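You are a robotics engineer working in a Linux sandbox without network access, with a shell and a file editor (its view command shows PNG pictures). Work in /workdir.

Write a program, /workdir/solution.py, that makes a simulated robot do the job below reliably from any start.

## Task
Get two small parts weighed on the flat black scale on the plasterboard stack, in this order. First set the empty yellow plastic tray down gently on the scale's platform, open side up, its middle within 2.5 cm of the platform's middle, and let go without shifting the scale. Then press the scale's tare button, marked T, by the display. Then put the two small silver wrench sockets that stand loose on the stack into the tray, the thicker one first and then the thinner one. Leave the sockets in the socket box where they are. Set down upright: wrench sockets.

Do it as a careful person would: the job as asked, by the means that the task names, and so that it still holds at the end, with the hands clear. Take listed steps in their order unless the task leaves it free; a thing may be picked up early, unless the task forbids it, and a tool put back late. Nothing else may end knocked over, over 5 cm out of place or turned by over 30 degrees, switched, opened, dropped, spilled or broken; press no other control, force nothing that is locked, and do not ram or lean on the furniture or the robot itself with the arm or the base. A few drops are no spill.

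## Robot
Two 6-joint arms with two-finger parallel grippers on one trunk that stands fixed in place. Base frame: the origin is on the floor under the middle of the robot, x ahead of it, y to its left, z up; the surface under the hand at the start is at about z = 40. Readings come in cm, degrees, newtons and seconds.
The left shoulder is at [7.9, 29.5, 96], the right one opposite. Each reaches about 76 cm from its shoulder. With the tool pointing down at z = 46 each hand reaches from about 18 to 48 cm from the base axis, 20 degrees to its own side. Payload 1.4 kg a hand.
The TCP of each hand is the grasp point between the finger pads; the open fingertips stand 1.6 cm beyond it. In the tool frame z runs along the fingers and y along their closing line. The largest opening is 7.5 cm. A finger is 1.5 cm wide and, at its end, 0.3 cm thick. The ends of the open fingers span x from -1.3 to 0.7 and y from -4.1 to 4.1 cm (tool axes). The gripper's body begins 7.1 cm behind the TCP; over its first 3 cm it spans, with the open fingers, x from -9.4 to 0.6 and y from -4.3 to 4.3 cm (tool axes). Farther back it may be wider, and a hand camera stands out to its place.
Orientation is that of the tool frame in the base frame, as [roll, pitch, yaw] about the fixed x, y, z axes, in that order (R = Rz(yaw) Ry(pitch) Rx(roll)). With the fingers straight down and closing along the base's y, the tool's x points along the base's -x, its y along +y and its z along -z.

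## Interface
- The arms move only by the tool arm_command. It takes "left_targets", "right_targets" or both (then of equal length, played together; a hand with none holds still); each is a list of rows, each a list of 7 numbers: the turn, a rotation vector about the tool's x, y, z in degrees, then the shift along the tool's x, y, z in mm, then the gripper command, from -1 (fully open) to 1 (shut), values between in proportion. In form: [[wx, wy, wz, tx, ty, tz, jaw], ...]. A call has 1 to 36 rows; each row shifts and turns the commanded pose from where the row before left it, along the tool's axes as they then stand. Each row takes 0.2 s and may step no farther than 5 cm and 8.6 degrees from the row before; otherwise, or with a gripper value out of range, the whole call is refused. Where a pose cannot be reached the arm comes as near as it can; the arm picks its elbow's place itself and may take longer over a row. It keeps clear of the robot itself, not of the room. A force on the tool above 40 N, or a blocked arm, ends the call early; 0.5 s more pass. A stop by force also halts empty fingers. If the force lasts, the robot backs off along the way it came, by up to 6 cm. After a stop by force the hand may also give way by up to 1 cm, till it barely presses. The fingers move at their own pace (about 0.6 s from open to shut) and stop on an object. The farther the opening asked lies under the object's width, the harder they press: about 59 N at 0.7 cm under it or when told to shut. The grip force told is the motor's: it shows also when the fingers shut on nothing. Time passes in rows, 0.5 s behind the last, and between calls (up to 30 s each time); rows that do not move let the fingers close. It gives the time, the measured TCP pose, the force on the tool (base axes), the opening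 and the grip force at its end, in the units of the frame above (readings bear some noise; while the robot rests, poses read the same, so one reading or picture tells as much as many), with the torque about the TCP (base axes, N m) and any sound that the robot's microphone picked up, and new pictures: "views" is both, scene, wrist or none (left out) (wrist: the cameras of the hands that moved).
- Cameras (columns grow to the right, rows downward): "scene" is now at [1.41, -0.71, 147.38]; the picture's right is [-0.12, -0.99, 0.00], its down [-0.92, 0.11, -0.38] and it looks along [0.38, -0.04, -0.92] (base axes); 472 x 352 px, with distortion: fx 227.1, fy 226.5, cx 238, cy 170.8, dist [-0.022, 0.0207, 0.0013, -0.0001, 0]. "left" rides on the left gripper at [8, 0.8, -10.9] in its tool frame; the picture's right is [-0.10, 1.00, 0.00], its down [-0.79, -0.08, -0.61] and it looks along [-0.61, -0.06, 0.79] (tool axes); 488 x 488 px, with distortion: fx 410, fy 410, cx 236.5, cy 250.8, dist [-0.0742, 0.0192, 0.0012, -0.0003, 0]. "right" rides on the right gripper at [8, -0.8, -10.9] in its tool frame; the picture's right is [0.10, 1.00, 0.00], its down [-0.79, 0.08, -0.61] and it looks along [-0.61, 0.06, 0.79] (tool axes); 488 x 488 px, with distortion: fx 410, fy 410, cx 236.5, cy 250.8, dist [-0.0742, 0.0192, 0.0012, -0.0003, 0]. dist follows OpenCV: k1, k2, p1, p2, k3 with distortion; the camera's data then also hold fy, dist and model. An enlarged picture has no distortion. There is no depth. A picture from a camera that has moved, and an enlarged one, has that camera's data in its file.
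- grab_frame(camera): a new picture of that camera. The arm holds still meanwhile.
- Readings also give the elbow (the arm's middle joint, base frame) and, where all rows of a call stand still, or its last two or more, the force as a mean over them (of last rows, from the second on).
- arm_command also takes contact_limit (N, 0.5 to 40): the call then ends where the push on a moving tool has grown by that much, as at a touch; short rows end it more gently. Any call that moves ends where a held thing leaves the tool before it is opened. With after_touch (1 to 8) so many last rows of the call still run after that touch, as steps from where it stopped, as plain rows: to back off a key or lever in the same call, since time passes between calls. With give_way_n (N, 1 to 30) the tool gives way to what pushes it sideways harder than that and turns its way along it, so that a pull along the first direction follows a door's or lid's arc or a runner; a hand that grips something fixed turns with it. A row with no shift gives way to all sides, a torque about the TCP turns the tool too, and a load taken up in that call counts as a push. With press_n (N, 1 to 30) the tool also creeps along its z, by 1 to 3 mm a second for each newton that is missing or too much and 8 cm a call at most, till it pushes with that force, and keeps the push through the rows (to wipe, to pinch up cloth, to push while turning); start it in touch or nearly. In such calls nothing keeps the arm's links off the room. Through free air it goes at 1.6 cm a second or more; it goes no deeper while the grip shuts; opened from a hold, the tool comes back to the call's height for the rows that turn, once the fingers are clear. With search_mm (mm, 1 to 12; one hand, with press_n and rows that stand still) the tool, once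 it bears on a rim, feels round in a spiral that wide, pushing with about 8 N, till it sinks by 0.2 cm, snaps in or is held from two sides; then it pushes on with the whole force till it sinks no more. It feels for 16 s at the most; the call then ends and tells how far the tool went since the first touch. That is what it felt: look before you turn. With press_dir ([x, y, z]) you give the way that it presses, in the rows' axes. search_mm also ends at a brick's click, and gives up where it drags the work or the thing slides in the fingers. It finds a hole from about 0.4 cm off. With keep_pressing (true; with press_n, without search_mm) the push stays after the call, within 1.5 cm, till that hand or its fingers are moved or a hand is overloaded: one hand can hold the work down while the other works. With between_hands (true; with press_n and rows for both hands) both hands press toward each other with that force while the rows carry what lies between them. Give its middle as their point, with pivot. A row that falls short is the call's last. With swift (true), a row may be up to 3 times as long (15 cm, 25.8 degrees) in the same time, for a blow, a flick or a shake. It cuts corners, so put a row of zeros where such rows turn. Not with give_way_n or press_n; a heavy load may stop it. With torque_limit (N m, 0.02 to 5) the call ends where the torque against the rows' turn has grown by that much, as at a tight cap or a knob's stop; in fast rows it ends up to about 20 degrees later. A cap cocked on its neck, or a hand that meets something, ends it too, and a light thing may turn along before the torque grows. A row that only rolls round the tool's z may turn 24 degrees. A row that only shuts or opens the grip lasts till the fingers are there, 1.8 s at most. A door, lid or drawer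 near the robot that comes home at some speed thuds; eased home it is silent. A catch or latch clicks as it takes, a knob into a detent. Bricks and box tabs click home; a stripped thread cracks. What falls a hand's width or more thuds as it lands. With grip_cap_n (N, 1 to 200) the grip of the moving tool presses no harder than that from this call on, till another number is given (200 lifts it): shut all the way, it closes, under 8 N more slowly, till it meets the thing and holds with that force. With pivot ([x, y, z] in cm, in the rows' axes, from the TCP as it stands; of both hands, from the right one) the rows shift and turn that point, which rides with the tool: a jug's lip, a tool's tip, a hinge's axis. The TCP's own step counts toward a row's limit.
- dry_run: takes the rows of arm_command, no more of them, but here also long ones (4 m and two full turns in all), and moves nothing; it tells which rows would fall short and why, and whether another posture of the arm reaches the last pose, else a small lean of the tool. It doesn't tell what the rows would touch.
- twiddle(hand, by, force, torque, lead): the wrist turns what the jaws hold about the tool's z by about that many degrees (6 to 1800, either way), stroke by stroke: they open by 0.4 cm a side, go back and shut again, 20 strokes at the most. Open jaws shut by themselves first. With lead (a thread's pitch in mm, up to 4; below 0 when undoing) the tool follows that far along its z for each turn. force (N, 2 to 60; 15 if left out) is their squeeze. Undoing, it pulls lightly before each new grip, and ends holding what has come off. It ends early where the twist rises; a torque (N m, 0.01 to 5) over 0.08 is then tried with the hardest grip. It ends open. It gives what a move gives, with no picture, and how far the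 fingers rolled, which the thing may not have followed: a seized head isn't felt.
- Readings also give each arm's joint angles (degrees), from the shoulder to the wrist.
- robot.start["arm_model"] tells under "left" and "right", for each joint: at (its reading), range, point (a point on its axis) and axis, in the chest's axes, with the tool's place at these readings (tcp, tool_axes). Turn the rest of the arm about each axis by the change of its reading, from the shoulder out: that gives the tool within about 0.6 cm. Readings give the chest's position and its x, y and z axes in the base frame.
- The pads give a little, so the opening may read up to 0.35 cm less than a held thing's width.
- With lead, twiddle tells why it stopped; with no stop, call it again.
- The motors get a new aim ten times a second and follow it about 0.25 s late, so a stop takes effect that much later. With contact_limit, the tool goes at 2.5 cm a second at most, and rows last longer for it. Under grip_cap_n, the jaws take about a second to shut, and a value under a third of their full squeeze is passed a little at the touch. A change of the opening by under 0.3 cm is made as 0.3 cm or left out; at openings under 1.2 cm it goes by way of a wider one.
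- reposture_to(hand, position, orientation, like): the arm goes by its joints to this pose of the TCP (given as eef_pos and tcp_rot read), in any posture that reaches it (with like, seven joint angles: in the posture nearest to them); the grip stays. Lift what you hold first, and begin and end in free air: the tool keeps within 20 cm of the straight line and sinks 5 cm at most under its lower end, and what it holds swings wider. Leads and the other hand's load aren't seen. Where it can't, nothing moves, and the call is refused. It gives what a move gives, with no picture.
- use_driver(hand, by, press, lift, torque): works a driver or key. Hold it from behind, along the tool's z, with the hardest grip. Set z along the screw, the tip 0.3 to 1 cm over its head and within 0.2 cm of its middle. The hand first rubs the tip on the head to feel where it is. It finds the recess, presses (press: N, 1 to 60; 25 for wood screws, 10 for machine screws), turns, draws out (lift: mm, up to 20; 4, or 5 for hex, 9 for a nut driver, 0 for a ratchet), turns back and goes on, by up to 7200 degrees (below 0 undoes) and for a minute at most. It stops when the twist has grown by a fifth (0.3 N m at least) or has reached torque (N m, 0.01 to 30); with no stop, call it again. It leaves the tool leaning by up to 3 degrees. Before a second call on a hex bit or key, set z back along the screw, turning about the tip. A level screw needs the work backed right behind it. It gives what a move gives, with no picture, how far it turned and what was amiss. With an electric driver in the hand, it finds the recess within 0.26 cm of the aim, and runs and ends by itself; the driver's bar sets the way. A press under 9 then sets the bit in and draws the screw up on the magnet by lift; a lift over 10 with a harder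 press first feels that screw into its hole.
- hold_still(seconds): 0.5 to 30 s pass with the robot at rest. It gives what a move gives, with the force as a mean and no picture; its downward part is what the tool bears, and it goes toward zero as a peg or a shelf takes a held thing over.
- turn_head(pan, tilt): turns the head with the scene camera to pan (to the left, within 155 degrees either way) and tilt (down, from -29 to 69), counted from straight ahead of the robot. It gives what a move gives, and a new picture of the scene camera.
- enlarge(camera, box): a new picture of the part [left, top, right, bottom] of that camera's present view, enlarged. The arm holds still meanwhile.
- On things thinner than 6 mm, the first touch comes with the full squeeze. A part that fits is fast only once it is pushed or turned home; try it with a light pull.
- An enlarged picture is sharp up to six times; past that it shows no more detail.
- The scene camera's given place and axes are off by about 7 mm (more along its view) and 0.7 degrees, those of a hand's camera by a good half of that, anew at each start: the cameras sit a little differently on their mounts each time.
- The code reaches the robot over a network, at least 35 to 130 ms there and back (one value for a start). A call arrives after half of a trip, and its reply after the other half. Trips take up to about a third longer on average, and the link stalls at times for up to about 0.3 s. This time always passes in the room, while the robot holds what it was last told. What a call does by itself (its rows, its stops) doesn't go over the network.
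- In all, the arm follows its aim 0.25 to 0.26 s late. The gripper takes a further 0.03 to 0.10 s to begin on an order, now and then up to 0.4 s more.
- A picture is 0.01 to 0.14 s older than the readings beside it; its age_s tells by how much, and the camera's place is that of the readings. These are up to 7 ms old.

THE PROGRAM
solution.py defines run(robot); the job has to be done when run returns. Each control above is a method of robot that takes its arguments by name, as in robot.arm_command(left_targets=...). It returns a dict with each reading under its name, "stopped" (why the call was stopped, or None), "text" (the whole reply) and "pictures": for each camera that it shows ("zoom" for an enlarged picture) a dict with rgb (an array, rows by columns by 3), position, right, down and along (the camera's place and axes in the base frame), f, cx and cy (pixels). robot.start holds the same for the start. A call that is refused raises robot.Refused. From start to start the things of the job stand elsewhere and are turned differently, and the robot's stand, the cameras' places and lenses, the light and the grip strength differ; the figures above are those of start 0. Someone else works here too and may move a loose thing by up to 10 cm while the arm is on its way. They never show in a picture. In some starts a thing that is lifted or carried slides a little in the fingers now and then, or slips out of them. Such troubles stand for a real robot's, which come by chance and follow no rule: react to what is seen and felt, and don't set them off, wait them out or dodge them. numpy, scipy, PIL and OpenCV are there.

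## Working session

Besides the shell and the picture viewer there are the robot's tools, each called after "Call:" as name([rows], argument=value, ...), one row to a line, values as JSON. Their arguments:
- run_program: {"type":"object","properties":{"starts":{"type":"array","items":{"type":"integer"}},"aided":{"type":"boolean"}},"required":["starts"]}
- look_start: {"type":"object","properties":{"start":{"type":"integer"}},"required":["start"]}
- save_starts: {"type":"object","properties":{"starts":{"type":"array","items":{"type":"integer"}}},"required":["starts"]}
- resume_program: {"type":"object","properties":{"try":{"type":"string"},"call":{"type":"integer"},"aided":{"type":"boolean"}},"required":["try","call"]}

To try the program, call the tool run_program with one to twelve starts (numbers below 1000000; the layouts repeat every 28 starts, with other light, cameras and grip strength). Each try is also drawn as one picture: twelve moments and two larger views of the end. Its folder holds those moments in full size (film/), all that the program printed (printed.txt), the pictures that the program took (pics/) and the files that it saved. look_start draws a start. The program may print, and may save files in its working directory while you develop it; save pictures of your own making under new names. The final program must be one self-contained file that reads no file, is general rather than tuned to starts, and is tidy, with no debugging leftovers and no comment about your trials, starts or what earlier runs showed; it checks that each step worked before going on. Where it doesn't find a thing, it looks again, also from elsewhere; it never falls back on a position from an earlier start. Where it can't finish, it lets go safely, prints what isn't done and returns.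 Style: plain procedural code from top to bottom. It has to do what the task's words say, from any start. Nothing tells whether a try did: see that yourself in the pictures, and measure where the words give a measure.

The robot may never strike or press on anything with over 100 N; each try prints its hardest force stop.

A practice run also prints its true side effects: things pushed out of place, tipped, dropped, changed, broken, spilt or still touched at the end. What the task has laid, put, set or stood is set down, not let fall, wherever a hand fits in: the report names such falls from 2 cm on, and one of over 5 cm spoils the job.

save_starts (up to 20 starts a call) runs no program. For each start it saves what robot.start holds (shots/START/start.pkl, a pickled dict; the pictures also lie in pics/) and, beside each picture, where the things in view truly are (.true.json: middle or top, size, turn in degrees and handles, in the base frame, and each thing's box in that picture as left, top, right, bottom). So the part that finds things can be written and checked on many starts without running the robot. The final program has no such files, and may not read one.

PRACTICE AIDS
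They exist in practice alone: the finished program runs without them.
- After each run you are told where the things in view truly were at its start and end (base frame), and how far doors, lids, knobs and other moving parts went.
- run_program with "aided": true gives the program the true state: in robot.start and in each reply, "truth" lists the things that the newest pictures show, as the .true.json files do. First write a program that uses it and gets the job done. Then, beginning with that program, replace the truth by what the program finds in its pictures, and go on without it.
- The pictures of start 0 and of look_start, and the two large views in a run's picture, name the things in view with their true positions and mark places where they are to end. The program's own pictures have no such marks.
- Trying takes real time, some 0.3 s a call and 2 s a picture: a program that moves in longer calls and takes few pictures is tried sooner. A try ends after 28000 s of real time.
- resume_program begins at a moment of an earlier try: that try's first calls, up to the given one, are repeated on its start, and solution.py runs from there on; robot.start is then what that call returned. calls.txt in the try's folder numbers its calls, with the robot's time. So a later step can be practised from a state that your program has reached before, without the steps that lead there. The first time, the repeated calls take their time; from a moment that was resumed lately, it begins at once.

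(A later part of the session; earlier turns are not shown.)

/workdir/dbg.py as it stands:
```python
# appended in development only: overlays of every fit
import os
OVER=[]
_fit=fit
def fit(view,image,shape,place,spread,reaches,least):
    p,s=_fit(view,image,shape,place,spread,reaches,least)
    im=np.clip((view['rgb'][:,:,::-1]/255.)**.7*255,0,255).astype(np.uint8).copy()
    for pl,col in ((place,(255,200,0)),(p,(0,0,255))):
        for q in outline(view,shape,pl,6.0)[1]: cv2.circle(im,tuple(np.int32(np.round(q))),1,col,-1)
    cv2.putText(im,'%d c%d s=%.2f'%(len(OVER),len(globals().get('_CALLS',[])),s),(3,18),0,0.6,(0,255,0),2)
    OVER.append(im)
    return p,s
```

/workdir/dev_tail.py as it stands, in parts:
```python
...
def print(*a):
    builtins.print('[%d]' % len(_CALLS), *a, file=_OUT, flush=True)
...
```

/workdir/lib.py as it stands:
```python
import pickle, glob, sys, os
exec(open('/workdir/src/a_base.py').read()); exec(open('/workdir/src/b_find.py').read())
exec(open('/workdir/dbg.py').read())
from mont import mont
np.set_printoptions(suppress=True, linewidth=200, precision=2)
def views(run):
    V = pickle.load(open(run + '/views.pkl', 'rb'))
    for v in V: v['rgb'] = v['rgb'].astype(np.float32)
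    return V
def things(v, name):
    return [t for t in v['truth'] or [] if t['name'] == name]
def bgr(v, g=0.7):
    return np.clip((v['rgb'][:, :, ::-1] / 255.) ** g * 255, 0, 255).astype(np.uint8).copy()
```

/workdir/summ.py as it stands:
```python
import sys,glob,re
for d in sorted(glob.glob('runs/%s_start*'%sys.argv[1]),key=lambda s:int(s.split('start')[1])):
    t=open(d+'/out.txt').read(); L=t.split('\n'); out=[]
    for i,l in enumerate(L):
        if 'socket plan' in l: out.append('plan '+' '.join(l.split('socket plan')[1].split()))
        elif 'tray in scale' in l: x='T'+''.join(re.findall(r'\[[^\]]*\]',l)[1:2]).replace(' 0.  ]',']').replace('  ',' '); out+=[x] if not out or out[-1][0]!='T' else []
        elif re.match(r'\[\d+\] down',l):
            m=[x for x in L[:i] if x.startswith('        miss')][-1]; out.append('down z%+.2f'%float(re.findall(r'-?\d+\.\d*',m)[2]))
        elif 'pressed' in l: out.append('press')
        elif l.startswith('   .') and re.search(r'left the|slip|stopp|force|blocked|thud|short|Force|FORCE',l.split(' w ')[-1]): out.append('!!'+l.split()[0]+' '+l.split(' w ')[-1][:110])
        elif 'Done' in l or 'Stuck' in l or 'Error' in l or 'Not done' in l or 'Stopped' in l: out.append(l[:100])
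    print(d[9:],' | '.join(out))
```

```bash
cd /workdir && python summ.py 028 && python t_miss.py 028 | tail -30
```

```text
start112 T[ 1.47 -31.44 -1.8 ] | down z+0.12 | T[-0.47 -1.35 ] | press | T[-0.47 -1.34 ] | plan 2.5 0.4 left 18 0 [-4. 5.5 0.4] 0 | down z+0.09 | T[-0.49 -1.46 ] | plan 2.5 0.4 left 30 0 [-3.5 1. 0.4] 0 | down z+0.19 | T[-0.36 -1.6 ] | [99] Done: the tray stands on the tared scale with both sockets in it.
start113 T[ 1.81 -25.98 -1.8 ] | down z+0.30 | T[-0.3 -1.05 ] | press | T[-0.3 -1.06 ] | plan 2.5 0.4 left 18 0 [-4. 5.5 0.4] 0 | down z+0.03 | T[-0.31 -1.06 ] | plan 2.5 0.4 left 18 0 [-4. 1. 0.4] 0 | down z+0.09 | T[-0.28 -1.06 ] | [105] Done: the tray stands on the tared scale with both sockets in it.
start114 T[ 3.81 -26.83 -1.8 ] | down z+0.17 | T[-0.23 -1.15 ] | press | T[-0.23 -1.16 ] | plan 2.5 0.4 left 18 0 [-4. 5.5 0.4] 0 | down z+0.13 | T[-0.24 -1.16 ] | plan 2.5 0.4 left 18 0 [-4. 1. 0.4] 0 | !!.94 3.55 0.1  ["left hand out of reach, approached as far as the arm can: row 11 (row 11: the arm would meet the r | down z+0.03 | T[-0.27 -1.14 ] | [116] Done: the tray stands on the tared scale with both sockets in it.
start115 T[ 1.99 -28.77 -1.8 ] | down z+0.10 | T[-0.48 -1.38 ] | press | T[-0.5 -1.37 ] | plan 2.5 0.4 left 18 0 [-4. 5.5 0.4] 0 | down z-0.12 | T[-0.57 -1.34 ] | plan 2.5 0.4 left 18 0 [-0.5 6. 0.4] 0 | down z+0.06 | T[-0.56 -1.35 ] | [107] Done: the tray stands on the tared scale with both sockets in it.
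start116 T[ 5.11 -22.65 -1.8 ] | down z+0.51 | T[ 0.05 -0.98 ] | press | T[ 0.06 -0.97 ] | plan 2.5 0.4 left 18 0 [-4. 5.5 0.4] 0 | down z+0.10 | T[ 0.05 -0.97 ] | plan 2.5 0.4 left 18 0 [-4. 1. 0.4] 0 | !!.88 3.57 0.1  ["left hand out of reach, approached as far as the arm can: row 9 (row 9: the arm would meet the rob | down z+0.07 | T[ 0.04 -0.98 ] | [110] Done: the tray stands on the tared scale with both sockets in it.
start122 T[ 3.74 -29.98 -1.8 ] | down z+0.01 | T[-0.97 -1.4 ] | press | T[-0.98 -1.4 ] | plan 2.5 0.4 left 30 0 [-3.5 5.5 0.4] 0 | down z-0.09 | T[-0.99 -1.41 ] | plan 1.9 0.4 left 36 0 [-3.5 1. 0.4] 0 | down z+0.13 | T[-0.98 -1.41 ] | [101] Done: the tray stands on the tared scale with both sockets in it.
start127 T[ 5.85 -29.38 -1.8 ] | down z+0.01 | T[-0.68 -1.36 ] | press | T[-0.7 -1.35 ] | plan 1.4 0.4 left 36 -15 [-3.5 5.5 0.4] 0 | down z+0.27 | T[-0.68 -1.39 ] | plan 1.9 0.4 left 36 0 [1. 5.5 0.4] -15 | down z+0.06 | T[-0.69 -1.38 ] | [105] Done: the tray stands on the tared scale with both sockets in it.
start130 T[ -0.7 -23.01 -1.8 ] | down z+0.07 | T[-0.6 -1.31 ] | press | T[-0.61 -1.31 ] | plan 2.5 0.4 left 24 0 [-4. 5.5 0.4] 0 | down z+1.26 | T[-0.61 -1.31 ] | plan 1.9 0.4 left 36 0 [-3.5 -0.5 0.4] 0 | down z+1.75 | T[-1.96 -1.01 ] | plan 0.0 0.15 left 36 15 [-4. 0. 0.4] 0 | T[-1.98 -1.02 ] | [114] Done: the tray stands on the tared scale with both sockets in it.
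start136 T[ -6.12 -26.65 -1.8 ] | down z+0.27 | T[-0.42 -1.44 ] | press | T[-0.41 -1.42 ] | plan 2.5 0.4 left 30 -15 [-3.5 5.5 0.4] 0 | down z+0.14 | T[-0.42 -1.43 ] | plan 1.4 0.4 left 36 0 [-3.5 1. 0.4] 0 | down z+0.46 | T[-0.47 -1.45 ] | [101] Done: the tray stands on the tared scale with both sockets in it.
start138 T[ -2.65 -33.62 -1.8 ] | down z-0.10 | T[-0.9 -1.41 ] | press | T[-0.89 -1.4 ] | plan 1.9 0.4 left 36 0 [-3.5 5.5 0.4] 0 | down z-0.07 | T[-0.93 -1.42 ] | plan 2.5 0.4 left 24 0 [-4. 1. 0.4] 0 | down z+0.13 | T[-0.98 -1.41 ] | [110] Done: the tray stands on the tared scale with both sockets in it.
028_start130 93 l [37.1, 115.0, 0.0, 32.2, 0.7, 110.0, 29.7] miss [ 0.6 -0.4  1.8] F [-2.2  0.8  2.8] [26.71, 14.41, 84.81] [' [10.0, -90.0]']
right -30 17 [37.8 38.  38.3 38.4 45.4]
right -25 3 [32.6 83.6 84.9]
right -20 9 [ 96.5  96.9 101.8 102.  106.8]
right -15 13 [ 99.5  99.7 100.5 106.1 110.3]
right -10 17 [ 96.2  98.8 100.7 104.7 109.5]
right -5 4 [ 61.3  94.4  95.2 103.7]
right 0 12 [ 93.8  94.7 102.8 102.9 103. ]
right 5 5 [62.5 71.8 85.8 91.1 96.3]
right 10 5 [90.2 93.9 94.1 94.2 95.9]
right 15 11 [55.  55.  55.1 55.2 91.5]
right 20 1 [92.4]
right 25 20 [104.4 104.4 110.  113.  113.2]
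right 30 27 [100.9 101.4 102.7 103.4 104.1]
right 35 6 [87.4 94.4 96.4 98.4 99.4]
right 40 6 [ 89.5  95.7  99.1 100.9 101.6]
right 45 1 [75.1]
left -30 32 [38.8 40.2 81.1 92.2 93.7]
left -25 7 [38.1 40.9 40.9 42.4 42.6]
left -5 7 [ 61.6  87.5  92.   98.3 104.5]
left 0 16 [ 96.5 100.7 102.1 102.7 107.2]
left 5 18 [ 92.5  96.9 103.4 105.2 112.5]
left 10 34 [102.4 102.7 104.2 106.6 109. ]
left 15 83 [104.  106.4 108.  110.4 111.3]
left 20 33 [ 95.7  97.5  99.4 103.9 106. ]
left 25 26 [104.7 109.4 110.1 116.  119.4]
left 30 25 [103.5 106.3 106.4 107.4 108.8]
left 35 46 [115.  116.4 116.4 116.4 116.5]
left 40 23 [101.6 102.  103.1 105.  105.6]
left 45 1 [74.2]
```

View /workdir/runs/028_start130/film.png

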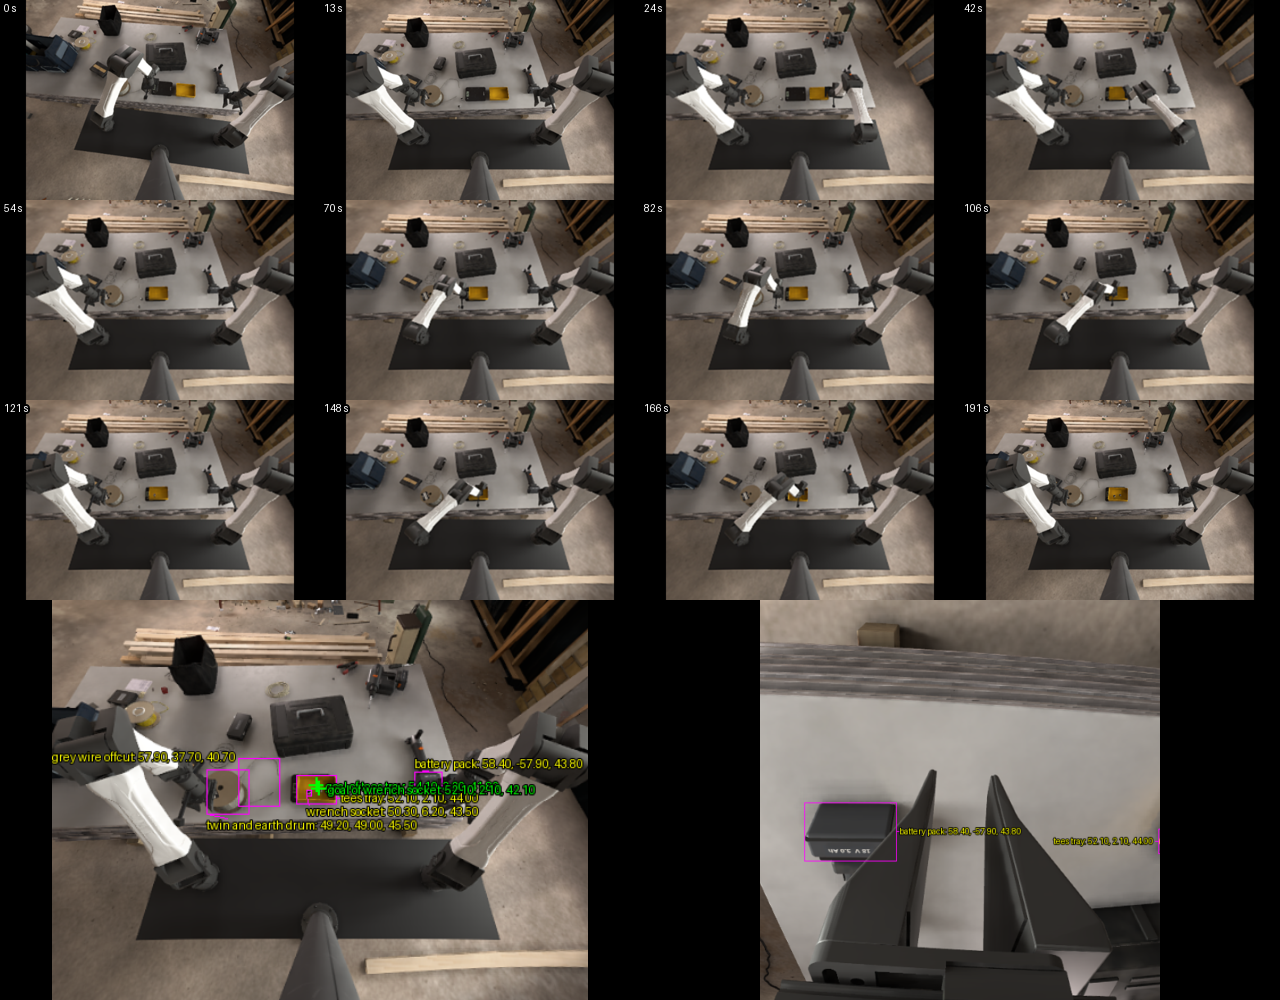

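```bash
cd /workdir && awk '/socket plan/{f=1} f' runs/028_start130/out.txt | cut -c1-230
```

```text
[54] socket plan 2.5 0.4 left 24 0 [-4.   5.5  0.4] 0
   .55 80.5 l 14  [45.6, 19.79, 56.04] F [-0.5, -0.4, 0.2] w 3.8 0.1  
        miss [ 0.01  0.33 -0.  ] [-0.4  0.2  0.3]
   .56 81.9 l 4  [43.23, 19.44, 53.93] F [1.2, 0.0, 2.5] w 3.8 0.0  
        miss [ 0.11 -0.01  0.1 ] [ 0.  -0.   0.4]
[57] socket support 0.88 0.76 [-1.6  2.6 -0. ]
[57] socket [ 0.17 -0.27  0.03] ('err', [0.96, 1.21, -1.18], [1.3, -2.7, -0.6]) off [-4.03  0.26 12.48]
   .58 84.7 l 10  [47.41, 19.23, 47.61] F [-2.1, -0.4, 2.7] w 3.8 0.1  
        miss [0.05 0.04 0.02] [-0.2 -0.  -0.2]
[59] socket support 0.82 0.86 [-1.1  4.4 -0.1]
[59] socket [ 0.25  0.31 -0.25] ('err', [1.1, 0.9, -1.52], [1.3, -2.7, -0.6]) off [-0.21 -0.27  6.28]
   .60 86.5 l 5  [47.68, 19.57, 44.44] F [-4.0, -0.5, 4.9] w 3.8 0.0  
        miss [0.06 0.06 0.1 ] [-0.2 -0.2 -0.5]
[61] socket support 0.58 0.82 [-1.1  4.  -0.1]
[61] socket [-0.02 -0.02  0.03] ('err', [1.09, 0.92, -1.48], [1.3, -2.7, -0.6]) off [0.08 0.08 3.07]
   .62 89.5 l 11  [47.55, 19.43, 41.31] F [-3.5, 1.0, 3.9] w 3.8 0.0  
        miss [-0.04 -0.04 -0.05] [ 0.  -0.1  0. ]
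[63] socket support 0.67 0.86 [-0.4  2.7 -0. ]
[63] at socket [-0.03 -0.11  0.01] [-0.04 -0.04 -0.05]
   .64 90.9 l 2 {'grip_cap_n': 200} [47.64, 19.4, 41.26] F [0.0, -0.3, 2.2] w 2.43 54.1  
   .65 95.9 l 22  [46.9, 19.7, 48.83] F [3.0, -0.1, -5.1] w 2.43 53.6  
        miss [-0.72  0.3  -0.49] [-0.4  1.2  0.4]
[65] held [45.7  20.69 47.6 ] 2.43 ['TRUE']
   .66 100.3 l 19  [50.0, 7.06, 49.56] F [-3.4, 3.4, 3.8] w 2.43 54.1  
        miss [-0.02  0.06  0.21] [0.2 0.3 0.4]
[67] tray support [0.86 0.86 0.86 0.86]
[67] on tray ('err', [1.07, 1.07, -1.33], [1.0, -2.2, -1.8])
[67] held [48.88  8.19 48.17] 2.43 ['TRUE']
   .68 105.5 l 22  [49.85, 6.87, 44.5] F [3.4, 0.1, -5.5] w 2.43 54.2  
        miss [-0.1   0.04 -0.09] [-0.3  0.1 -0.1]
[68] held [48.76  8.03 43.11] 2.43 ['TRUE']
   .69 107.3 l 6  [51.26, 6.12, 44.99] F [-4.4, 1.6, 2.1] w 2.41 54.0  
        miss [ 2.2  -1.16  1.26] [ 1.8 -3.8 -0.8]
[69] down [47.92  8.46 42.2 ] ['TRUE'] ['TRUE']
   .70 108.3 l 2  [51.31, 6.03, 45.05] F [-2.3, 0.8, 3.1] w 2.81 0.1  
   .71 109.5 l 2  [51.33, 6.02, 45.08] F [-2.6, 1.5, 2.0] w 3.51 0.1  
   .72 114.5 l 22  [51.51, 5.98, 50.62] F [5.1, -2.5, -4.7] w 3.51 0.1  
        miss [ 0.18 -0.04  0.04] [ 0.1 -0.1 -0.1]
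   .73 116.7 l 8  [49.3, 6.26, 56.35] F [4.3, -2.3, -3.3] w 3.51 0.0  
        miss [0.13 0.08 0.07] [0.2 0.1 0.3]
   .74 120.3 l 15  [30.83, 43.63, 70.76] F [-0.6, -0.8, -1.6] w 3.51 0.1  
        miss [-0.17 -0.3   0.14] [-0.1 -0.3 -0.5]
[75] tray in scale [-0.61 -1.31  0.  ] -0.1 ['TRUE']
[76] hole [50.   7.  42.2] 1.71 0.72
[77] hole [38.  22.6 40. ] 1.57 0.76
[77] hole [51.   7.1 40. ] 1.77 0.72
[77] socket plan 1.9 0.4 left 36 0 [-3.5 -0.5  0.4] 0
   .78 124.4 l 11  [37.85, 21.71, 56.25] F [0.4, 0.9, 4.1] w 3.51 0.1  
        miss [0.41 0.17 0.25] [-0.2 -0.8  0.5]
   .79 125.8 l 4  [34.86, 21.67, 53.79] F [0.5, 0.6, 1.3] w 3.51 0.2  
        miss [-0.11  0.13  0.03] [ 0.  -0.2 -0. ]
[80] socket support 0.89 0.86 [-0.4  2.5 -0. ]
[80] socket [-0.4  -0.03  0.2 ] ('err', [0.74, 1.11, -1.02], [1.0, -2.2, -1.8]) off [-3.59  0.16 12.33]
   .81 129.9 l 16  [38.86, 21.49, 47.81] F [0.4, 0.2, 2.0] w 3.51 0.0  
        miss [ 0.2  -0.03  0.01] [-0.4 -0.3  0. ]
[82] socket support 0.87 0.81 [-1.1  2.4 -0. ]
[82] socket [ 0.22  0.05 -0.72] ('err', [0.52, 1.08, -1.75], [1.0, -2.2, -1.8]) off [-0.02 -0.08  6.74]
   .83 131.7 l 5  [39.12, 21.6, 44.08] F [-1.6, 0.5, 4.4] w 3.51 0.1  
        miss [0.23 0.03 0.  ] [-0.3 -0.5 -0.2]
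[84] socket support 0.8 0.83 [-0.7  3.8 -0. ]
[84] socket [ 0.05  0.1  -0.05] ('err', [0.53, 0.99, -1.82], [1.0, -2.2, -1.8]) off [ 0.18 -0.07  3.05]
   .85 134.1 l 8  [39.12, 21.68, 40.98] F [-1.0, -0.6, 2.3] w 3.51 0.1  
        miss [ 0.19  0.03 -0.05] [ 0.1 -0.5 -0.2]
[86] socket support 0.62 0.78 [-0.5  2.  -0. ]
[86] at socket [-0.04  0.06  0.03] [ 0.19  0.03 -0.05]
   .87 135.4 l 2 {'grip_cap_n': 200} [39.14, 21.67, 40.94] F [-1.6, -0.1, 2.3] w 2.17 54.3  
   .88 140.0 l 20  [38.67, 21.78, 48.72] F [-0.5, -0.2, -4.0] w 2.17 53.5  
        miss [-0.45  0.1  -0.29] [-0.2  0.9  0.2]
[88] held [37.51 22.74 47.8 ] 2.17 ['TRUE']
   .89 147.8 l 36  [50.32, 1.1, 48.98] F [-3.0, 3.5, 4.6] w 2.17 53.8  
   .90 148.6 l 1  [50.42, 1.06, 48.98] F [-3.6, 4.0, 3.3] w 2.17 54.3  
        miss [-0.08  0.1  -0.04] [0.1 0.6 0.3]
[91] tray support [0.79 0.78 0.78 0.79]
[91] on tray ('err', [1.2, 1.46, -1.98], [1.9, -2.4, -1.9])
[91] held [48.65  2.49 47.83] 2.17 ['TRUE']
   .92 154.0 l 22  [49.55, 1.87, 45.44] F [0.5, 0.0, -2.3] w 2.17 54.0  
        miss [-1.61  1.4   1.04] [ 1.  -0.8 -0.2]
[92] held [47.79  3.28 44.25] 2.17 ['TRUE']
   .93 156.8 l 11  [50.98, 0.55, 45.3] F [-2.2, 0.8, 2.8] w 2.17 53.7  
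        miss [ 0.62 -0.39  1.75] [ 3.4 -3.3 -1. ]
[93] down [48.56  2.45 42.2 ] ['TRUE'] ['TRUE']
   .94 158.2 l 2  [51.2, 0.37, 45.51] F [-1.8, 1.3, 2.8] w 2.56 0.1  
   .95 159.2 l 2  [51.2, 0.39, 45.51] F [-1.0, 0.5, 0.4] w 3.27 0.0  
   .96 164.0 l 21  [51.16, 0.29, 51.01] F [3.2, -2.9, -4.9] w 3.27 0.0  
        miss [-0.03 -0.09 -0.  ] [ 0.2 -0.1  0.2]
   .97 166.2 l 8  [47.94, 0.52, 56.23] F [2.8, -1.9, -4.0] w 3.27 0.0  
        miss [-0.   -0.1   0.05] [0.2 0.1 0.5]
   .98 170.2 l 17  [31.2, 43.5, 69.9] F [-0.5, 0.2, -1.9] w 3.27 0.0  
        miss [ 0.1  -0.06 -0.05] [ 0.2 -0.7 -0.1]
[99] tray in scale [-1.96 -1.01  0.  ] -3.4 ['TRUE']
[100] hole [48.8  7.3 42.2] 1.77 0.73
[101] hole [49.8  7.4 40. ] 1.79 0.74
[103] hole [49.8  7.4 40. ] 1.8 0.73
[103] hole [50.9  1.2 40. ] 1.61 0.69
[105] hole [51.8 54.4 40. ] 2.04 0.67
[105] socket plan 0.0 0.15 left 36 15 [-4.   0.   0.4] 0
   .106 180.7 l 21  [51.72, 52.93, 55.36] F [2.5, 0.5, -0.7] w 3.55 0.0  
        miss [-0.22  0.04  0.01] [0.2 0.4 0.2]
   .107 182.4 l 6  [49.55, 52.39, 53.25] F [3.9, 1.8, -3.4] w 3.55 0.0  
        miss [-0.02  0.11  0.12] [-0.  -0.  -0.3]
[108] socket support 0.41 0.4 [-0.1 -0.9 -0. ]
   .109 184.1 l 2  [49.54, 52.35, 53.21] F [-1.6, -1.0, 0.4] w 3.95 0.0  
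   .110 185.1 l 2  [49.55, 52.31, 53.19] F [0.3, 0.0, 0.1] w 4.65 0.0  
   .111 187.7 l 10  [49.4, 52.17, 58.4] F [4.2, 2.0, -2.9] w 4.65 0.0  
        miss [-0.16 -0.14 -0.29] [ 0.1  0.  -0.3]
   .112 190.7 l 12  [30.82, 43.37, 70.1] F [1.6, 0.7, -2.5] w 4.65 0.1  
        miss [-0.24 -0.19  0.17] [ 0.3  0.4 -0.2]
[113] tray in scale [-1.98 -1.02  0.  ] -3.3 ['TRUE']
[114] hole [48.8  7.3 42.2] 1.68 0.67
[114] hole [49.9  1.3 42.2] 1.56 0.76
[114] Done: the tray stands on the tared scale with both sockets in it.
```

```bash
cd /workdir && cat t_show.py; grep -n "out of reach" runs/028_start114/out.txt runs/028_start116/out.txt | cut -c1-600
```

```text
from lib import *
V=views(sys.argv[1]); lo,hi=int(sys.argv[2]),int(sys.argv[3]); cols=int(sys.argv[4]); sc=float(sys.argv[5])
ims=[]
for v in V:
    if lo<=v['call']<=hi:
        im=cv2.resize(bgr(v),None,fx=sc,fy=sc,interpolation=cv2.INTER_AREA); cv2.putText(im,str(v['call']),(3,16),0,.55,(0,255,0),2); ims.append(im)
cv2.imwrite('v/a.png',mont(ims,cols))
runs/028_start114/out.txt:163:   .94 138.2 l 14  [25.45, 28.2, 55.0] F [2.3, 1.0, 2.0] w 3.55 0.1  ["left hand out of reach, approached as far as the arm can: row 11 (row 11: the arm would meet the robot's body; short by 0.5 cm and 0.0 degrees)"]
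runs/028_start116/out.txt:155:   .88 122.8 l 12  [26.6, 19.45, 55.85] F [1.7, -0.3, 2.1] w 3.57 0.1  ["left hand out of reach, approached as far as the arm can: row 9 (row 9: the arm would meet the robot's body; short by 1.0 cm and 0.0 degrees)"]
```

```bash
cd /workdir && cat lib.py | head -60; cat t_sing.py; cat t_reach.py | head -40; python - <<'E'
import pickle, numpy as np
np.set_printoptions(suppress=True, linewidth=200, precision=2)
M,S=pickle.load(open('runs/028_start130/moves.pkl','rb'))
print(S['arm_model']['left'])
for m in M:
    if m['call'] in (65,66,68,69,70,71,72,88,89,90,92,93,94,95,96):
        r=m['read']; print(m['call'], len(m['rows']), r['time'], r['left_joint angles'], r['left_eef_pos'], r['left_tcp_rot'], r['left_elbow'])
E
```

```text
import pickle, glob, sys, os
exec(open('/workdir/src/a_base.py').read()); exec(open('/workdir/src/b_find.py').read())
exec(open('/workdir/dbg.py').read())
from mont import mont
np.set_printoptions(suppress=True, linewidth=200, precision=2)
def views(run):
    V = pickle.load(open(run + '/views.pkl', 'rb'))
    for v in V: v['rgb'] = v['rgb'].astype(np.float32)
    return V
def things(v, name):
    return [t for t in v['truth'] or [] if t['name'] == name]
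def bgr(v, g=0.7):
    return np.clip((v['rgb'][:, :, ::-1] / 255.) ** g * 255, 0, 255).astype(np.uint8).copy()
from lib import *
for f in ('c_tray','d_sockets'): exec(open('/workdir/src/%s.py'%f).read())
M,st=pickle.load(open(sys.argv[1]+'/moves.pkl','rb')); hand=sys.argv[2]; lo,hi=int(sys.argv[3]),int(sys.argv[4])
st['pictures']=pickle.load(open('/workdir/shots/0/start.pkl','rb'))['pictures']
class R: start=st
bot=get_ready(R); arm=bot[hand]
cmd=read_place(bot,hand); ang=arm['at']
for m in M:
    if m['hand']!=hand: continue
    path=[]
    for r in m['rows']:
        cmd=compose(cmd,(np.array(r[3:6])/10,turn(r[:3]))); a2=dict(arm,high=arm['high']+[0,9,0,0,0,0]); ang,miss=solve(a2,cmd,ang); path.append((ang[1:3].round(1).tolist(),round(miss,2)))
    bot['readings']=m['read']
    if lo<=m['call']<=hi:
        print(m['call'],'cmd',cmd[0],'read',m['read'][hand+'_eef_pos'],'model',read_angles(bot,hand)[1:4],'true',np.array(m['read'][hand+'_joint angles'])[[1,3,4]],path[-5:])
print('---')
a=np.array([35.4,115.7,19.7,23.7,90.5,4.8])
for e in (2,8,14,20,26,32,40):
    b=a.copy(); b[2]=e
    arm2=dict(arm); 
    # wrist centre distance
    frame=(arm['chest'],np.eye(3)); P=[]
    for axis,point,change in zip(arm['axis'],arm['point'],b-arm['at']):
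        P.append(outward(frame,point)); t=frame[1]@turn(axis*change); frame=P[-1]-t@point,t
    print(e,np.linalg.norm(P[3]-P[1]).round(2),P[2].round(1),P[3].round(1))
R0=Rotation.from_euler('xyz',[-178.7,19.0,149.2],degrees=True).as_matrix()
for p in ([46.35,1.07,45.4],[45.8,1.8,44.55],[46.7,0.8,45.7],[47.04,0.6,45.74]):
    print(p,solve(dict(arm,high=arm['high']+[0,9,0,0,0,0]),(np.array(p),R0),a))
from lib import *
for f in ('c_tray','d_sockets'): exec(open('/workdir/src/%s.py'%f).read())
class R: pass
def mkbot(s=0):
    r=R(); r.start=pickle.load(open('/workdir/shots/%d/start.pkl'%s,'rb')); return get_ready(r)
if __name__=='__main__':
    bot=mkbot()
    for y in (-45,-38,-30,-22,-15,-8):
        row=[]
        for lean in (20,31,41,46,52):
            x=45.
            while reachable(bot,'right',(np.array([x+.25,y,43.5]),tool_axes(0,lean)),0): x+=.25
            row.append(x)
        print(y,row)
{'at': [25.15, 57.37, 0.0, 99.79, 23.15, 90.29, 24.81], 'range': [[-148.0, 173.0], [-88.0, 118.0], [0.0, 0.0], [2.0, 175.0], [-88.0, 88.0], [2.0, 178.0], [-118.0, 118.0]], 'point': [[6.0, 30.0, -4.09], [7.81, 29.15, 0.0], [7.81, 29.15, 0.0], [27.94, 19.7, 14.23], [41.55, 13.31, -6.02], [45.09, 11.65, -13.44], [41.5, 13.35, -16.95]], 'axis': [[0.0, 0.0, -1.0], [0.4249, 0.9052, 0.0], [0.0, 0.0, 0.0], [0.4249, 0.9052, 0.0], [0.4249, 0.9052, 0.0], [0.9052, -0.4249, -0.0055], [0.0029, -0.0068, 1.0]], 'slides': [False, False, False, False, False, False, False], 'tcp': [37.07, 13.47, -30.03], 'tool_axes': [[-1.0, 0.0059, 0.0029], [0.0059, 1.0, 0.0068], [-0.0029, 0.0068, -1.0]]}
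65 22 95.9 [15.4, 89.8, 0.0, 80.5, -9.1, 96.7, 13.7] [46.9, 19.7, 48.83] [178.1, 19.9, 179.0] [33.4, 22.39, 96.09]
66 19 100.3 [28.9, 100.0, 0.0, 48.4, 13.6, 100.8, 26.5] [50.0, 7.06, 49.56] [178.6, 20.8, 179.0] [30.5, 16.52, 91.42]
68 22 105.5 [29.4, 119.4, 0.0, 19.3, 22.8, 101.3, 26.0] [49.85, 6.87, 44.5] [178.2, 21.5, 178.1] [27.8, 17.69, 82.98]
69 6 107.3 [29.4, 116.0, 0.0, 26.3, 14.9, 101.4, 25.8] [51.26, 6.12, 44.99] [-179.6, 25.4, 178.8] [28.39, 17.39, 84.41]
70 2 108.3 [29.3, 115.9, 0.0, 26.4, 14.7, 100.9, 25.7] [51.31, 6.03, 45.05] [-179.2, 25.3, 178.8] [28.49, 17.4, 84.49]
71 2 109.5 [29.3, 115.3, 0.0, 27.6, 13.9, 100.9, 25.7] [51.33, 6.02, 45.08] [-179.1, 25.5, 178.8] [28.59, 17.32, 84.71]
72 22 114.5 [29.2, 97.4, 0.0, 52.8, 6.5, 100.9, 25.7] [51.51, 5.98, 50.62] [-179.0, 25.6, 178.9] [30.6, 16.19, 92.61]
88 20 140.0 [17.6, 89.4, 0.0, 112.8, -53.9, 100.5, 12.7] [38.67, 21.78, 48.72] [177.6, 33.1, 177.4] [33.11, 21.39, 96.29]
89 36 147.8 [37.0, 103.1, 0.0, 46.8, 2.7, 109.9, 30.0] [50.32, 1.1, 48.98] [177.8, 33.4, 177.2] [28.1, 13.31, 89.99]
90 1 148.6 [37.0, 103.3, 0.0, 46.2, 3.0, 109.9, 30.0] [50.42, 1.06, 48.98] [177.8, 33.4, 177.2] [28.1, 13.31, 89.9]
92 22 154.0 [37.1, 110.4, 0.0, 41.2, -0.1, 110.8, 30.2] [49.55, 1.87, 45.44] [178.0, 34.7, 177.8] [27.28, 13.9, 86.8]
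93 11 156.8 [37.1, 115.0, 0.0, 32.2, 0.7, 110.0, 29.7] [50.98, 0.55, 45.3] [-179.1, 37.2, 178.7] [26.71, 14.41, 84.81]
94 2 158.2 [37.1, 115.4, 0.0, 30.8, 1.6, 110.0, 29.7] [51.2, 0.37, 45.51] [-179.0, 37.4, 178.8] [26.61, 14.38, 84.73]
95 2 159.2 [37.1, 115.1, 0.0, 31.6, 0.9, 110.0, 29.7] [51.2, 0.39, 45.51] [-178.8, 37.5, 178.9] [26.7, 14.4, 84.8]
96 21 164.0 [37.1, 97.7, 0.0, 56.1, -6.5, 109.8, 29.5] [51.16, 0.29, 51.01] [-178.8, 37.6, 178.6] [28.4, 13.0, 92.4]
```

```bash
cd /workdir && python t_sing.py runs/028_start130 left 65 96 | head -30 | cut -c1-300; python - <<'E'
import pickle, numpy as np
M,S=pickle.load(open('/workdir/runs/028_start130/moves.pkl','rb'))
for m in M:
    if m['call'] in (68,69,92,93): print(m['call'], m['read']['text'][-700:], '\n')
E
```

```text
65 cmd [47.68 19.39 51.31] read [46.9, 19.7, 48.83] model [89.75 80.56 -9.19] true [89.8 80.5 -9.1] [([86.4, 82.6], np.float64(0.0)), ([85.8, 83.1], np.float64(0.0)), ([85.4, 83.5], np.float64(0.0)), ([85.1, 83.8], np.float64(0.0)), ([85.0, 83.8], np.float64(0.0))]
66 cmd [49.89  7.02 50.92] read [50.0, 7.06, 49.56] model [99.9  48.54 13.63] true [100.   48.4  13.6] [([94.6, 57.4], np.float64(0.0)), ([95.4, 55.4], np.float64(0.0)), ([95.9, 54.0], np.float64(0.01)), ([96.3, 52.9], np.float64(0.0)), ([96.5, 52.5], np.float64(0.0))]
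68 cmd [50.94  6.46 47.12] read [49.85, 6.87, 44.5] model [117.    26.    21.49] true [119.4  19.3  22.8] [([109.2, 36.5], np.float64(0.0)), ([110.1, 36.9], np.float64(0.0)), ([108.3, 36.3], np.float64(0.0)), ([110.4, 37.1], np.float64(0.0)), ([108.4, 36.4], np.float64(0.0))]
69 cmd [51.49  5.94 46.89] read [51.26, 6.12, 44.99] model [115.77  26.75  14.6 ] true [116.   26.3  14.9] [([109.9, 36.2], np.float64(0.0)), ([108.3, 36.4], np.float64(0.0)), ([108.5, 37.0], np.float64(0.0)), ([108.4, 37.7], np.float64(0.0)), ([108.4, 37.9], np.float64(0.0))]
70 cmd [51.49  5.94 46.89] read [51.31, 6.03, 45.05] model [115.75  26.6   14.65] true [115.9  26.4  14.7] [([108.4, 37.9], np.float64(0.0)), ([108.4, 37.9], np.float64(0.0))]
71 cmd [51.49  5.94 46.89] read [51.33, 6.02, 45.08] model [115.2   27.8   13.78] true [115.3  27.6  13.9] [([108.4, 37.9], np.float64(0.0)), ([108.4, 37.9], np.float64(0.0))]
72 cmd [52.13  5.59 53.16] read [51.51, 5.98, 50.62] model [97.33 52.94  6.38] true [97.4 52.8  6.5] [([93.3, 56.5], np.float64(0.0)), ([92.9, 56.9], np.float64(0.0)), ([92.6, 57.3], np.float64(0.0)), ([92.4, 57.5], np.float64(0.0)), ([92.3, 57.6], np.float64(0.0))]
73 cmd [49.68  5.79 58.8 ] read [49.3, 6.26, 56.35] model [81.21 74.87  0.73] true [81.2 74.9  0.8] [([84.2, 68.7], np.float64(0.0)), ([81.4, 72.4], np.float64(0.0)), ([79.0, 75.2], np.float64(0.0)), ([77.5, 77.1], np.float64(0.01)), ([77.0, 77.6], np.float64(0.0))]
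74 cmd [31.15 44.01 72.87] read [30.83, 43.63, 70.76] model [ 40.84 120.64  19.81] true [ 40.9 120.6  19.7] [([39.9, 122.9], np.float64(0.0)), ([38.4, 121.8], np.float64(0.0)), ([37.6, 121.1], np.float64(0.0)), ([37.2, 120.4], np.float64(0.0)), ([37.0, 120.2], np.float64(0.0))]
78 cmd [37.75 21.73 57.71] read [37.85, 21.71, 56.25] model [ 68.92 115.92 -20.5 ] true [ 69.  115.8 -20.5] [([55.3, 125.0], np.float64(0.0)), ([59.5, 122.8], np.float64(0.0)), ([62.8, 120.4], np.float64(0.0)), ([64.9, 118.7], np.float64(0.0)), ([65.7, 118.0], np.float64(0.01))]
79 cmd [34.51 21.71 55.2 ] read [34.86, 21.67, 53.79] model [ 73.8  118.67 -27.47] true [ 73.8 118.6 -27.4] [([66.3, 119.1], np.float64(0.0)), ([68.0, 120.1], np.float64(0.0)), ([69.8, 120.9], np.float64(0.0)), ([70.5, 121.2], np.float64(0.0))]
81 cmd [38.6  21.61 49.28] read [38.86, 21.49, 47.81] model [ 91.59 110.57 -54.48] true [ 91.6 110.5 -54.4] [([85.6, 116.1], np.float64(0.0)), ([86.8, 115.4], np.float64(0.01)), ([87.7, 114.9], np.float64(0.01)), ([88.3, 114.5], np.float64(0.0)), ([88.5, 114.4], np.float64(0.0))]
83 cmd [38.64 21.82 45.46] read [39.12, 21.6, 44.08] model [ 99.67 101.37 -53.62] true [ 99.7 101.4 -53.7] [([89.3, 113.3], np.float64(0.0)), ([91.3, 111.2], np.float64(0.0)), ([93.8, 108.6], np.float64(0.0)), ([95.8, 106.4], np.float64(0.0)), ([96.5, 105.6], np.float64(0.0))]
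85 cmd [38.59 21.83 42.38] read [39.12, 21.68, 40.98] model [106.43  93.18 -52.37] true [106.4  93.2 -52.3] [([99.9, 101.7], np.float64(0.01)), ([101.1, 100.3], np.float64(0.01)), ([102.1, 99.0], np.float64(0.0)), ([102.8, 98.2], np.float64(0.0)), ([103.1, 97.8], np.float64(0.0))]
87 cmd [38.59 21.83 42.38] read [39.14, 21.67, 40.94] model [106.44  92.97 -52.01] true [106.4  93.  -52. ] [([103.1, 97.8], np.float64(0.0)), ([103.1, 97.8], np.float64(0.0))]
88 cmd [39.36 21.61 51.05] read [38.67, 21.78, 48.72] model [ 89.33 112.82 -53.81] true [ 89.4 112.8 -53.9] [([86.1, 115.0], np.float64(0.0)), ([85.4, 115.7], np.float64(0.0)), ([84.8, 116.2], np.float64(0.0)), ([84.5, 116.5], np.float64(0.0)), ([84.4, 116.6], np.float64(0.0))]
89 cmd [50.17  1.06 50.48] read [50.32, 1.1, 48.98] model [103.07  46.76   2.71] true [103.1  46.8   2.7] [([96.9, 57.5], np.float64(0.0)), ([97.6, 55.7], np.float64(0.01)), ([98.1, 54.2], np.float64(0.01)), ([98.6, 53.1], np.float64(0.0)), ([98.9, 52.3], np.float64(0.0))]
90 cmd [50.19  1.02 50.48] read [50.42, 1.06, 48.98] model [103.36  46.05   3.12] true [103.3  46.2   3. ] [([99.0, 52.1], np.float64(0.0))]
92 cmd [50.37  1.21 48.06] read [49.55, 1.87, 45.44] model [110.43  41.04  -0.01] true [110.4  41.2  -0.1] [([104.6, 47.3], np.float64(0.0)), ([103.8, 48.7], np.float64(0.0)), ([103.9, 48.9], np.float64(0.0)), ([104.0, 49.0], np.float64(0.0)), ([104.0, 49.1], np.float64(0.0))]
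93 cmd [51.05  0.47 47.07] read [50.98, 0.55, 45.3] model [115.08  32.04   0.77] true [115.   32.2   0.7] [([108.2, 41.6], np.float64(0.0)), ([108.3, 41.9], np.float64(0.0)), ([108.3, 42.1], np.float64(0.0)), ([108.4, 42.3], np.float64(0.0)), ([108.4, 42.3], np.float64(0.0))]
94 cmd [51.05  0.47 47.07] read [51.2, 0.37, 45.51] model [115.33  30.94   1.43] true [115.4  30.8   1.6] [([108.4, 42.3], np.float64(0.0)), ([108.4, 42.3], np.float64(0.0))]
95 cmd [51.05  0.47 47.07] read [51.2, 0.39, 45.51] model [115.02  31.72   0.78] true [115.1  31.6   0.9] [([108.4, 42.3], np.float64(0.0)), ([108.4, 42.3], np.float64(0.0))]
96 cmd [51.72 -0.22 53.68] read [51.16, 0.29, 51.01] model [97.69 56.16 -6.49] true [97.7 56.1 -6.5] [([93.6, 60.0], np.float64(0.0)), ([93.1, 60.5], np.float64(0.0)), ([92.7, 60.9], np.float64(0.0)), ([92.5, 61.1], np.float64(0.0)), ([92.5, 61.2], np.float64(0.0))]
---
2 51.35 [27.  15.1 84.5] [47.   0.9 78.4]
8 51.56 [27.  15.1 84.5] [46.3  1.3 75.9]
14 51.62 [27.  15.1 84.5] [45.5  1.9 73.5]
20 51.55 [27.  15.1 84.5] [44.5  2.7 71.2]
26 51.33 [27.  15.1 84.5] [43.2  3.5 69. ]
32 50.97 [27.  15.1 84.5] [41.8  4.5 67. ]
68 t: [178.2, 21.5, 178.1]
left_force: [3.4, 0.1, -5.5]
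left_moment: [0.04, 0.07, 0.04]
left_grip_width: 2.43
left_gripper_force: 54.2
left_joint angles: [29.4, 119.4, 0.0, 19.3, 22.8, 101.3, 26.0]
left_elbow: [27.8, 17.69, 82.98]
right_eef_pos: [31.32, -46.66, 70.62]
right_tcp_rot: [177.0, 1.5, -178.5]
right_force: [-2.4, 0.9, 2.1]
right_moment: [0.02, 0.01, -0.01]
right_grip_width: 2.3
right_gripper_force: 0.0
right_joint angles: [-30.8, 42.5, 0.0, 116.6, 21.3, 86.7, -32.3]
right_elbow: [22.99, -40.1, 115.49]
left joints allow a turn about the tool's z of: [0.0, -90.0]
chest position: [0.0, 0.0, 95.98]
chest axes: [[1.0, 0.0, 0.0], [0.0, 1.0, 0.0], [0.0, 0.0, 1.0]]
head pan, tilt: [0.0, 66.0] 

69 : [-179.6, 25.4, 178.8]
left_force: [-4.4, 1.6, 2.1]
left_moment: [0.0, 0.02, 0.03]
left_grip_width: 2.41
left_gripper_force: 54.0
left_joint angles: [29.4, 116.0, 0.0, 26.3, 14.9, 101.4, 25.8]
left_elbow: [28.39, 17.39, 84.41]
right_eef_pos: [31.32, -46.66, 70.61]
right_tcp_rot: [177.0, 1.4, -178.5]
right_force: [-1.8, 0.2, 0.4]
right_moment: [0.03, 0.0, -0.03]
right_grip_width: 2.3
right_gripper_force: 0.0
right_joint angles: [-30.8, 42.5, 0.0, 116.6, 21.3, 86.7, -32.3]
right_elbow: [22.99, -40.1, 115.49]
left joints allow a turn about the tool's z of: [10.0, -90.0]
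chest position: [0.0, 0.0, 95.98]
chest axes: [[1.0, 0.0, 0.0], [0.0, 1.0, 0.0], [0.0, 0.0, 1.0]]
head pan, tilt: [0.0, 66.0] 

92 [178.0, 34.7, 177.8]
left_force: [0.5, 0.0, -2.3]
left_moment: [0.03, -0.01, 0.02]
left_grip_width: 2.17
left_gripper_force: 54.0
left_joint angles: [37.1, 110.4, 0.0, 41.2, -0.1, 110.8, 30.2]
left_elbow: [27.28, 13.9, 86.8]
right_eef_pos: [31.29, -46.67, 70.56]
right_tcp_rot: [176.9, 1.3, -178.5]
right_force: [-0.7, 0.2, 0.5]
right_moment: [-0.01, -0.07, -0.01]
right_grip_width: 2.3
right_gripper_force: 0.0
right_joint angles: [-30.8, 42.6, 0.0, 116.6, 21.3, 86.7, -32.4]
right_elbow: [23.11, -40.2, 115.41]
left joints allow a turn about the tool's z of: [40.0, -90.0]
chest position: [0.0, 0.0, 95.98]
chest axes: [[1.0, 0.0, 0.0], [0.0, 1.0, 0.0], [0.0, 0.0, 1.0]]
head pan, tilt: [0.0, 66.0] 

93  [-179.1, 37.2, 178.7]
left_force: [-2.2, 0.8, 2.8]
left_moment: [0.03, -0.04, 0.07]
left_grip_width: 2.17
left_gripper_force: 53.7
left_joint angles: [37.1, 115.0, 0.0, 32.2, 0.7, 110.0, 29.7]
left_elbow: [26.71, 14.41, 84.81]
right_eef_pos: [31.28, -46.67, 70.56]
right_tcp_rot: [176.9, 1.3, -178.5]
right_force: [-1.2, 0.8, 0.4]
right_moment: [0.02, -0.02, 0.0]
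right_grip_width: 2.3
right_gripper_force: 0.1
right_joint angles: [-30.8, 42.6, 0.0, 116.6, 21.3, 86.7, -32.4]
right_elbow: [23.11, -40.2, 115.41]
left joints allow a turn about the tool's z of: [10.0, -90.0]
chest position: [0.0, 0.0, 95.98]
chest axes: [[1.0, 0.0, 0.0], [0.0, 1.0, 0.0], [0.0, 0.0, 1.0]]
head pan, tilt: [0.0, 66.0] 
```

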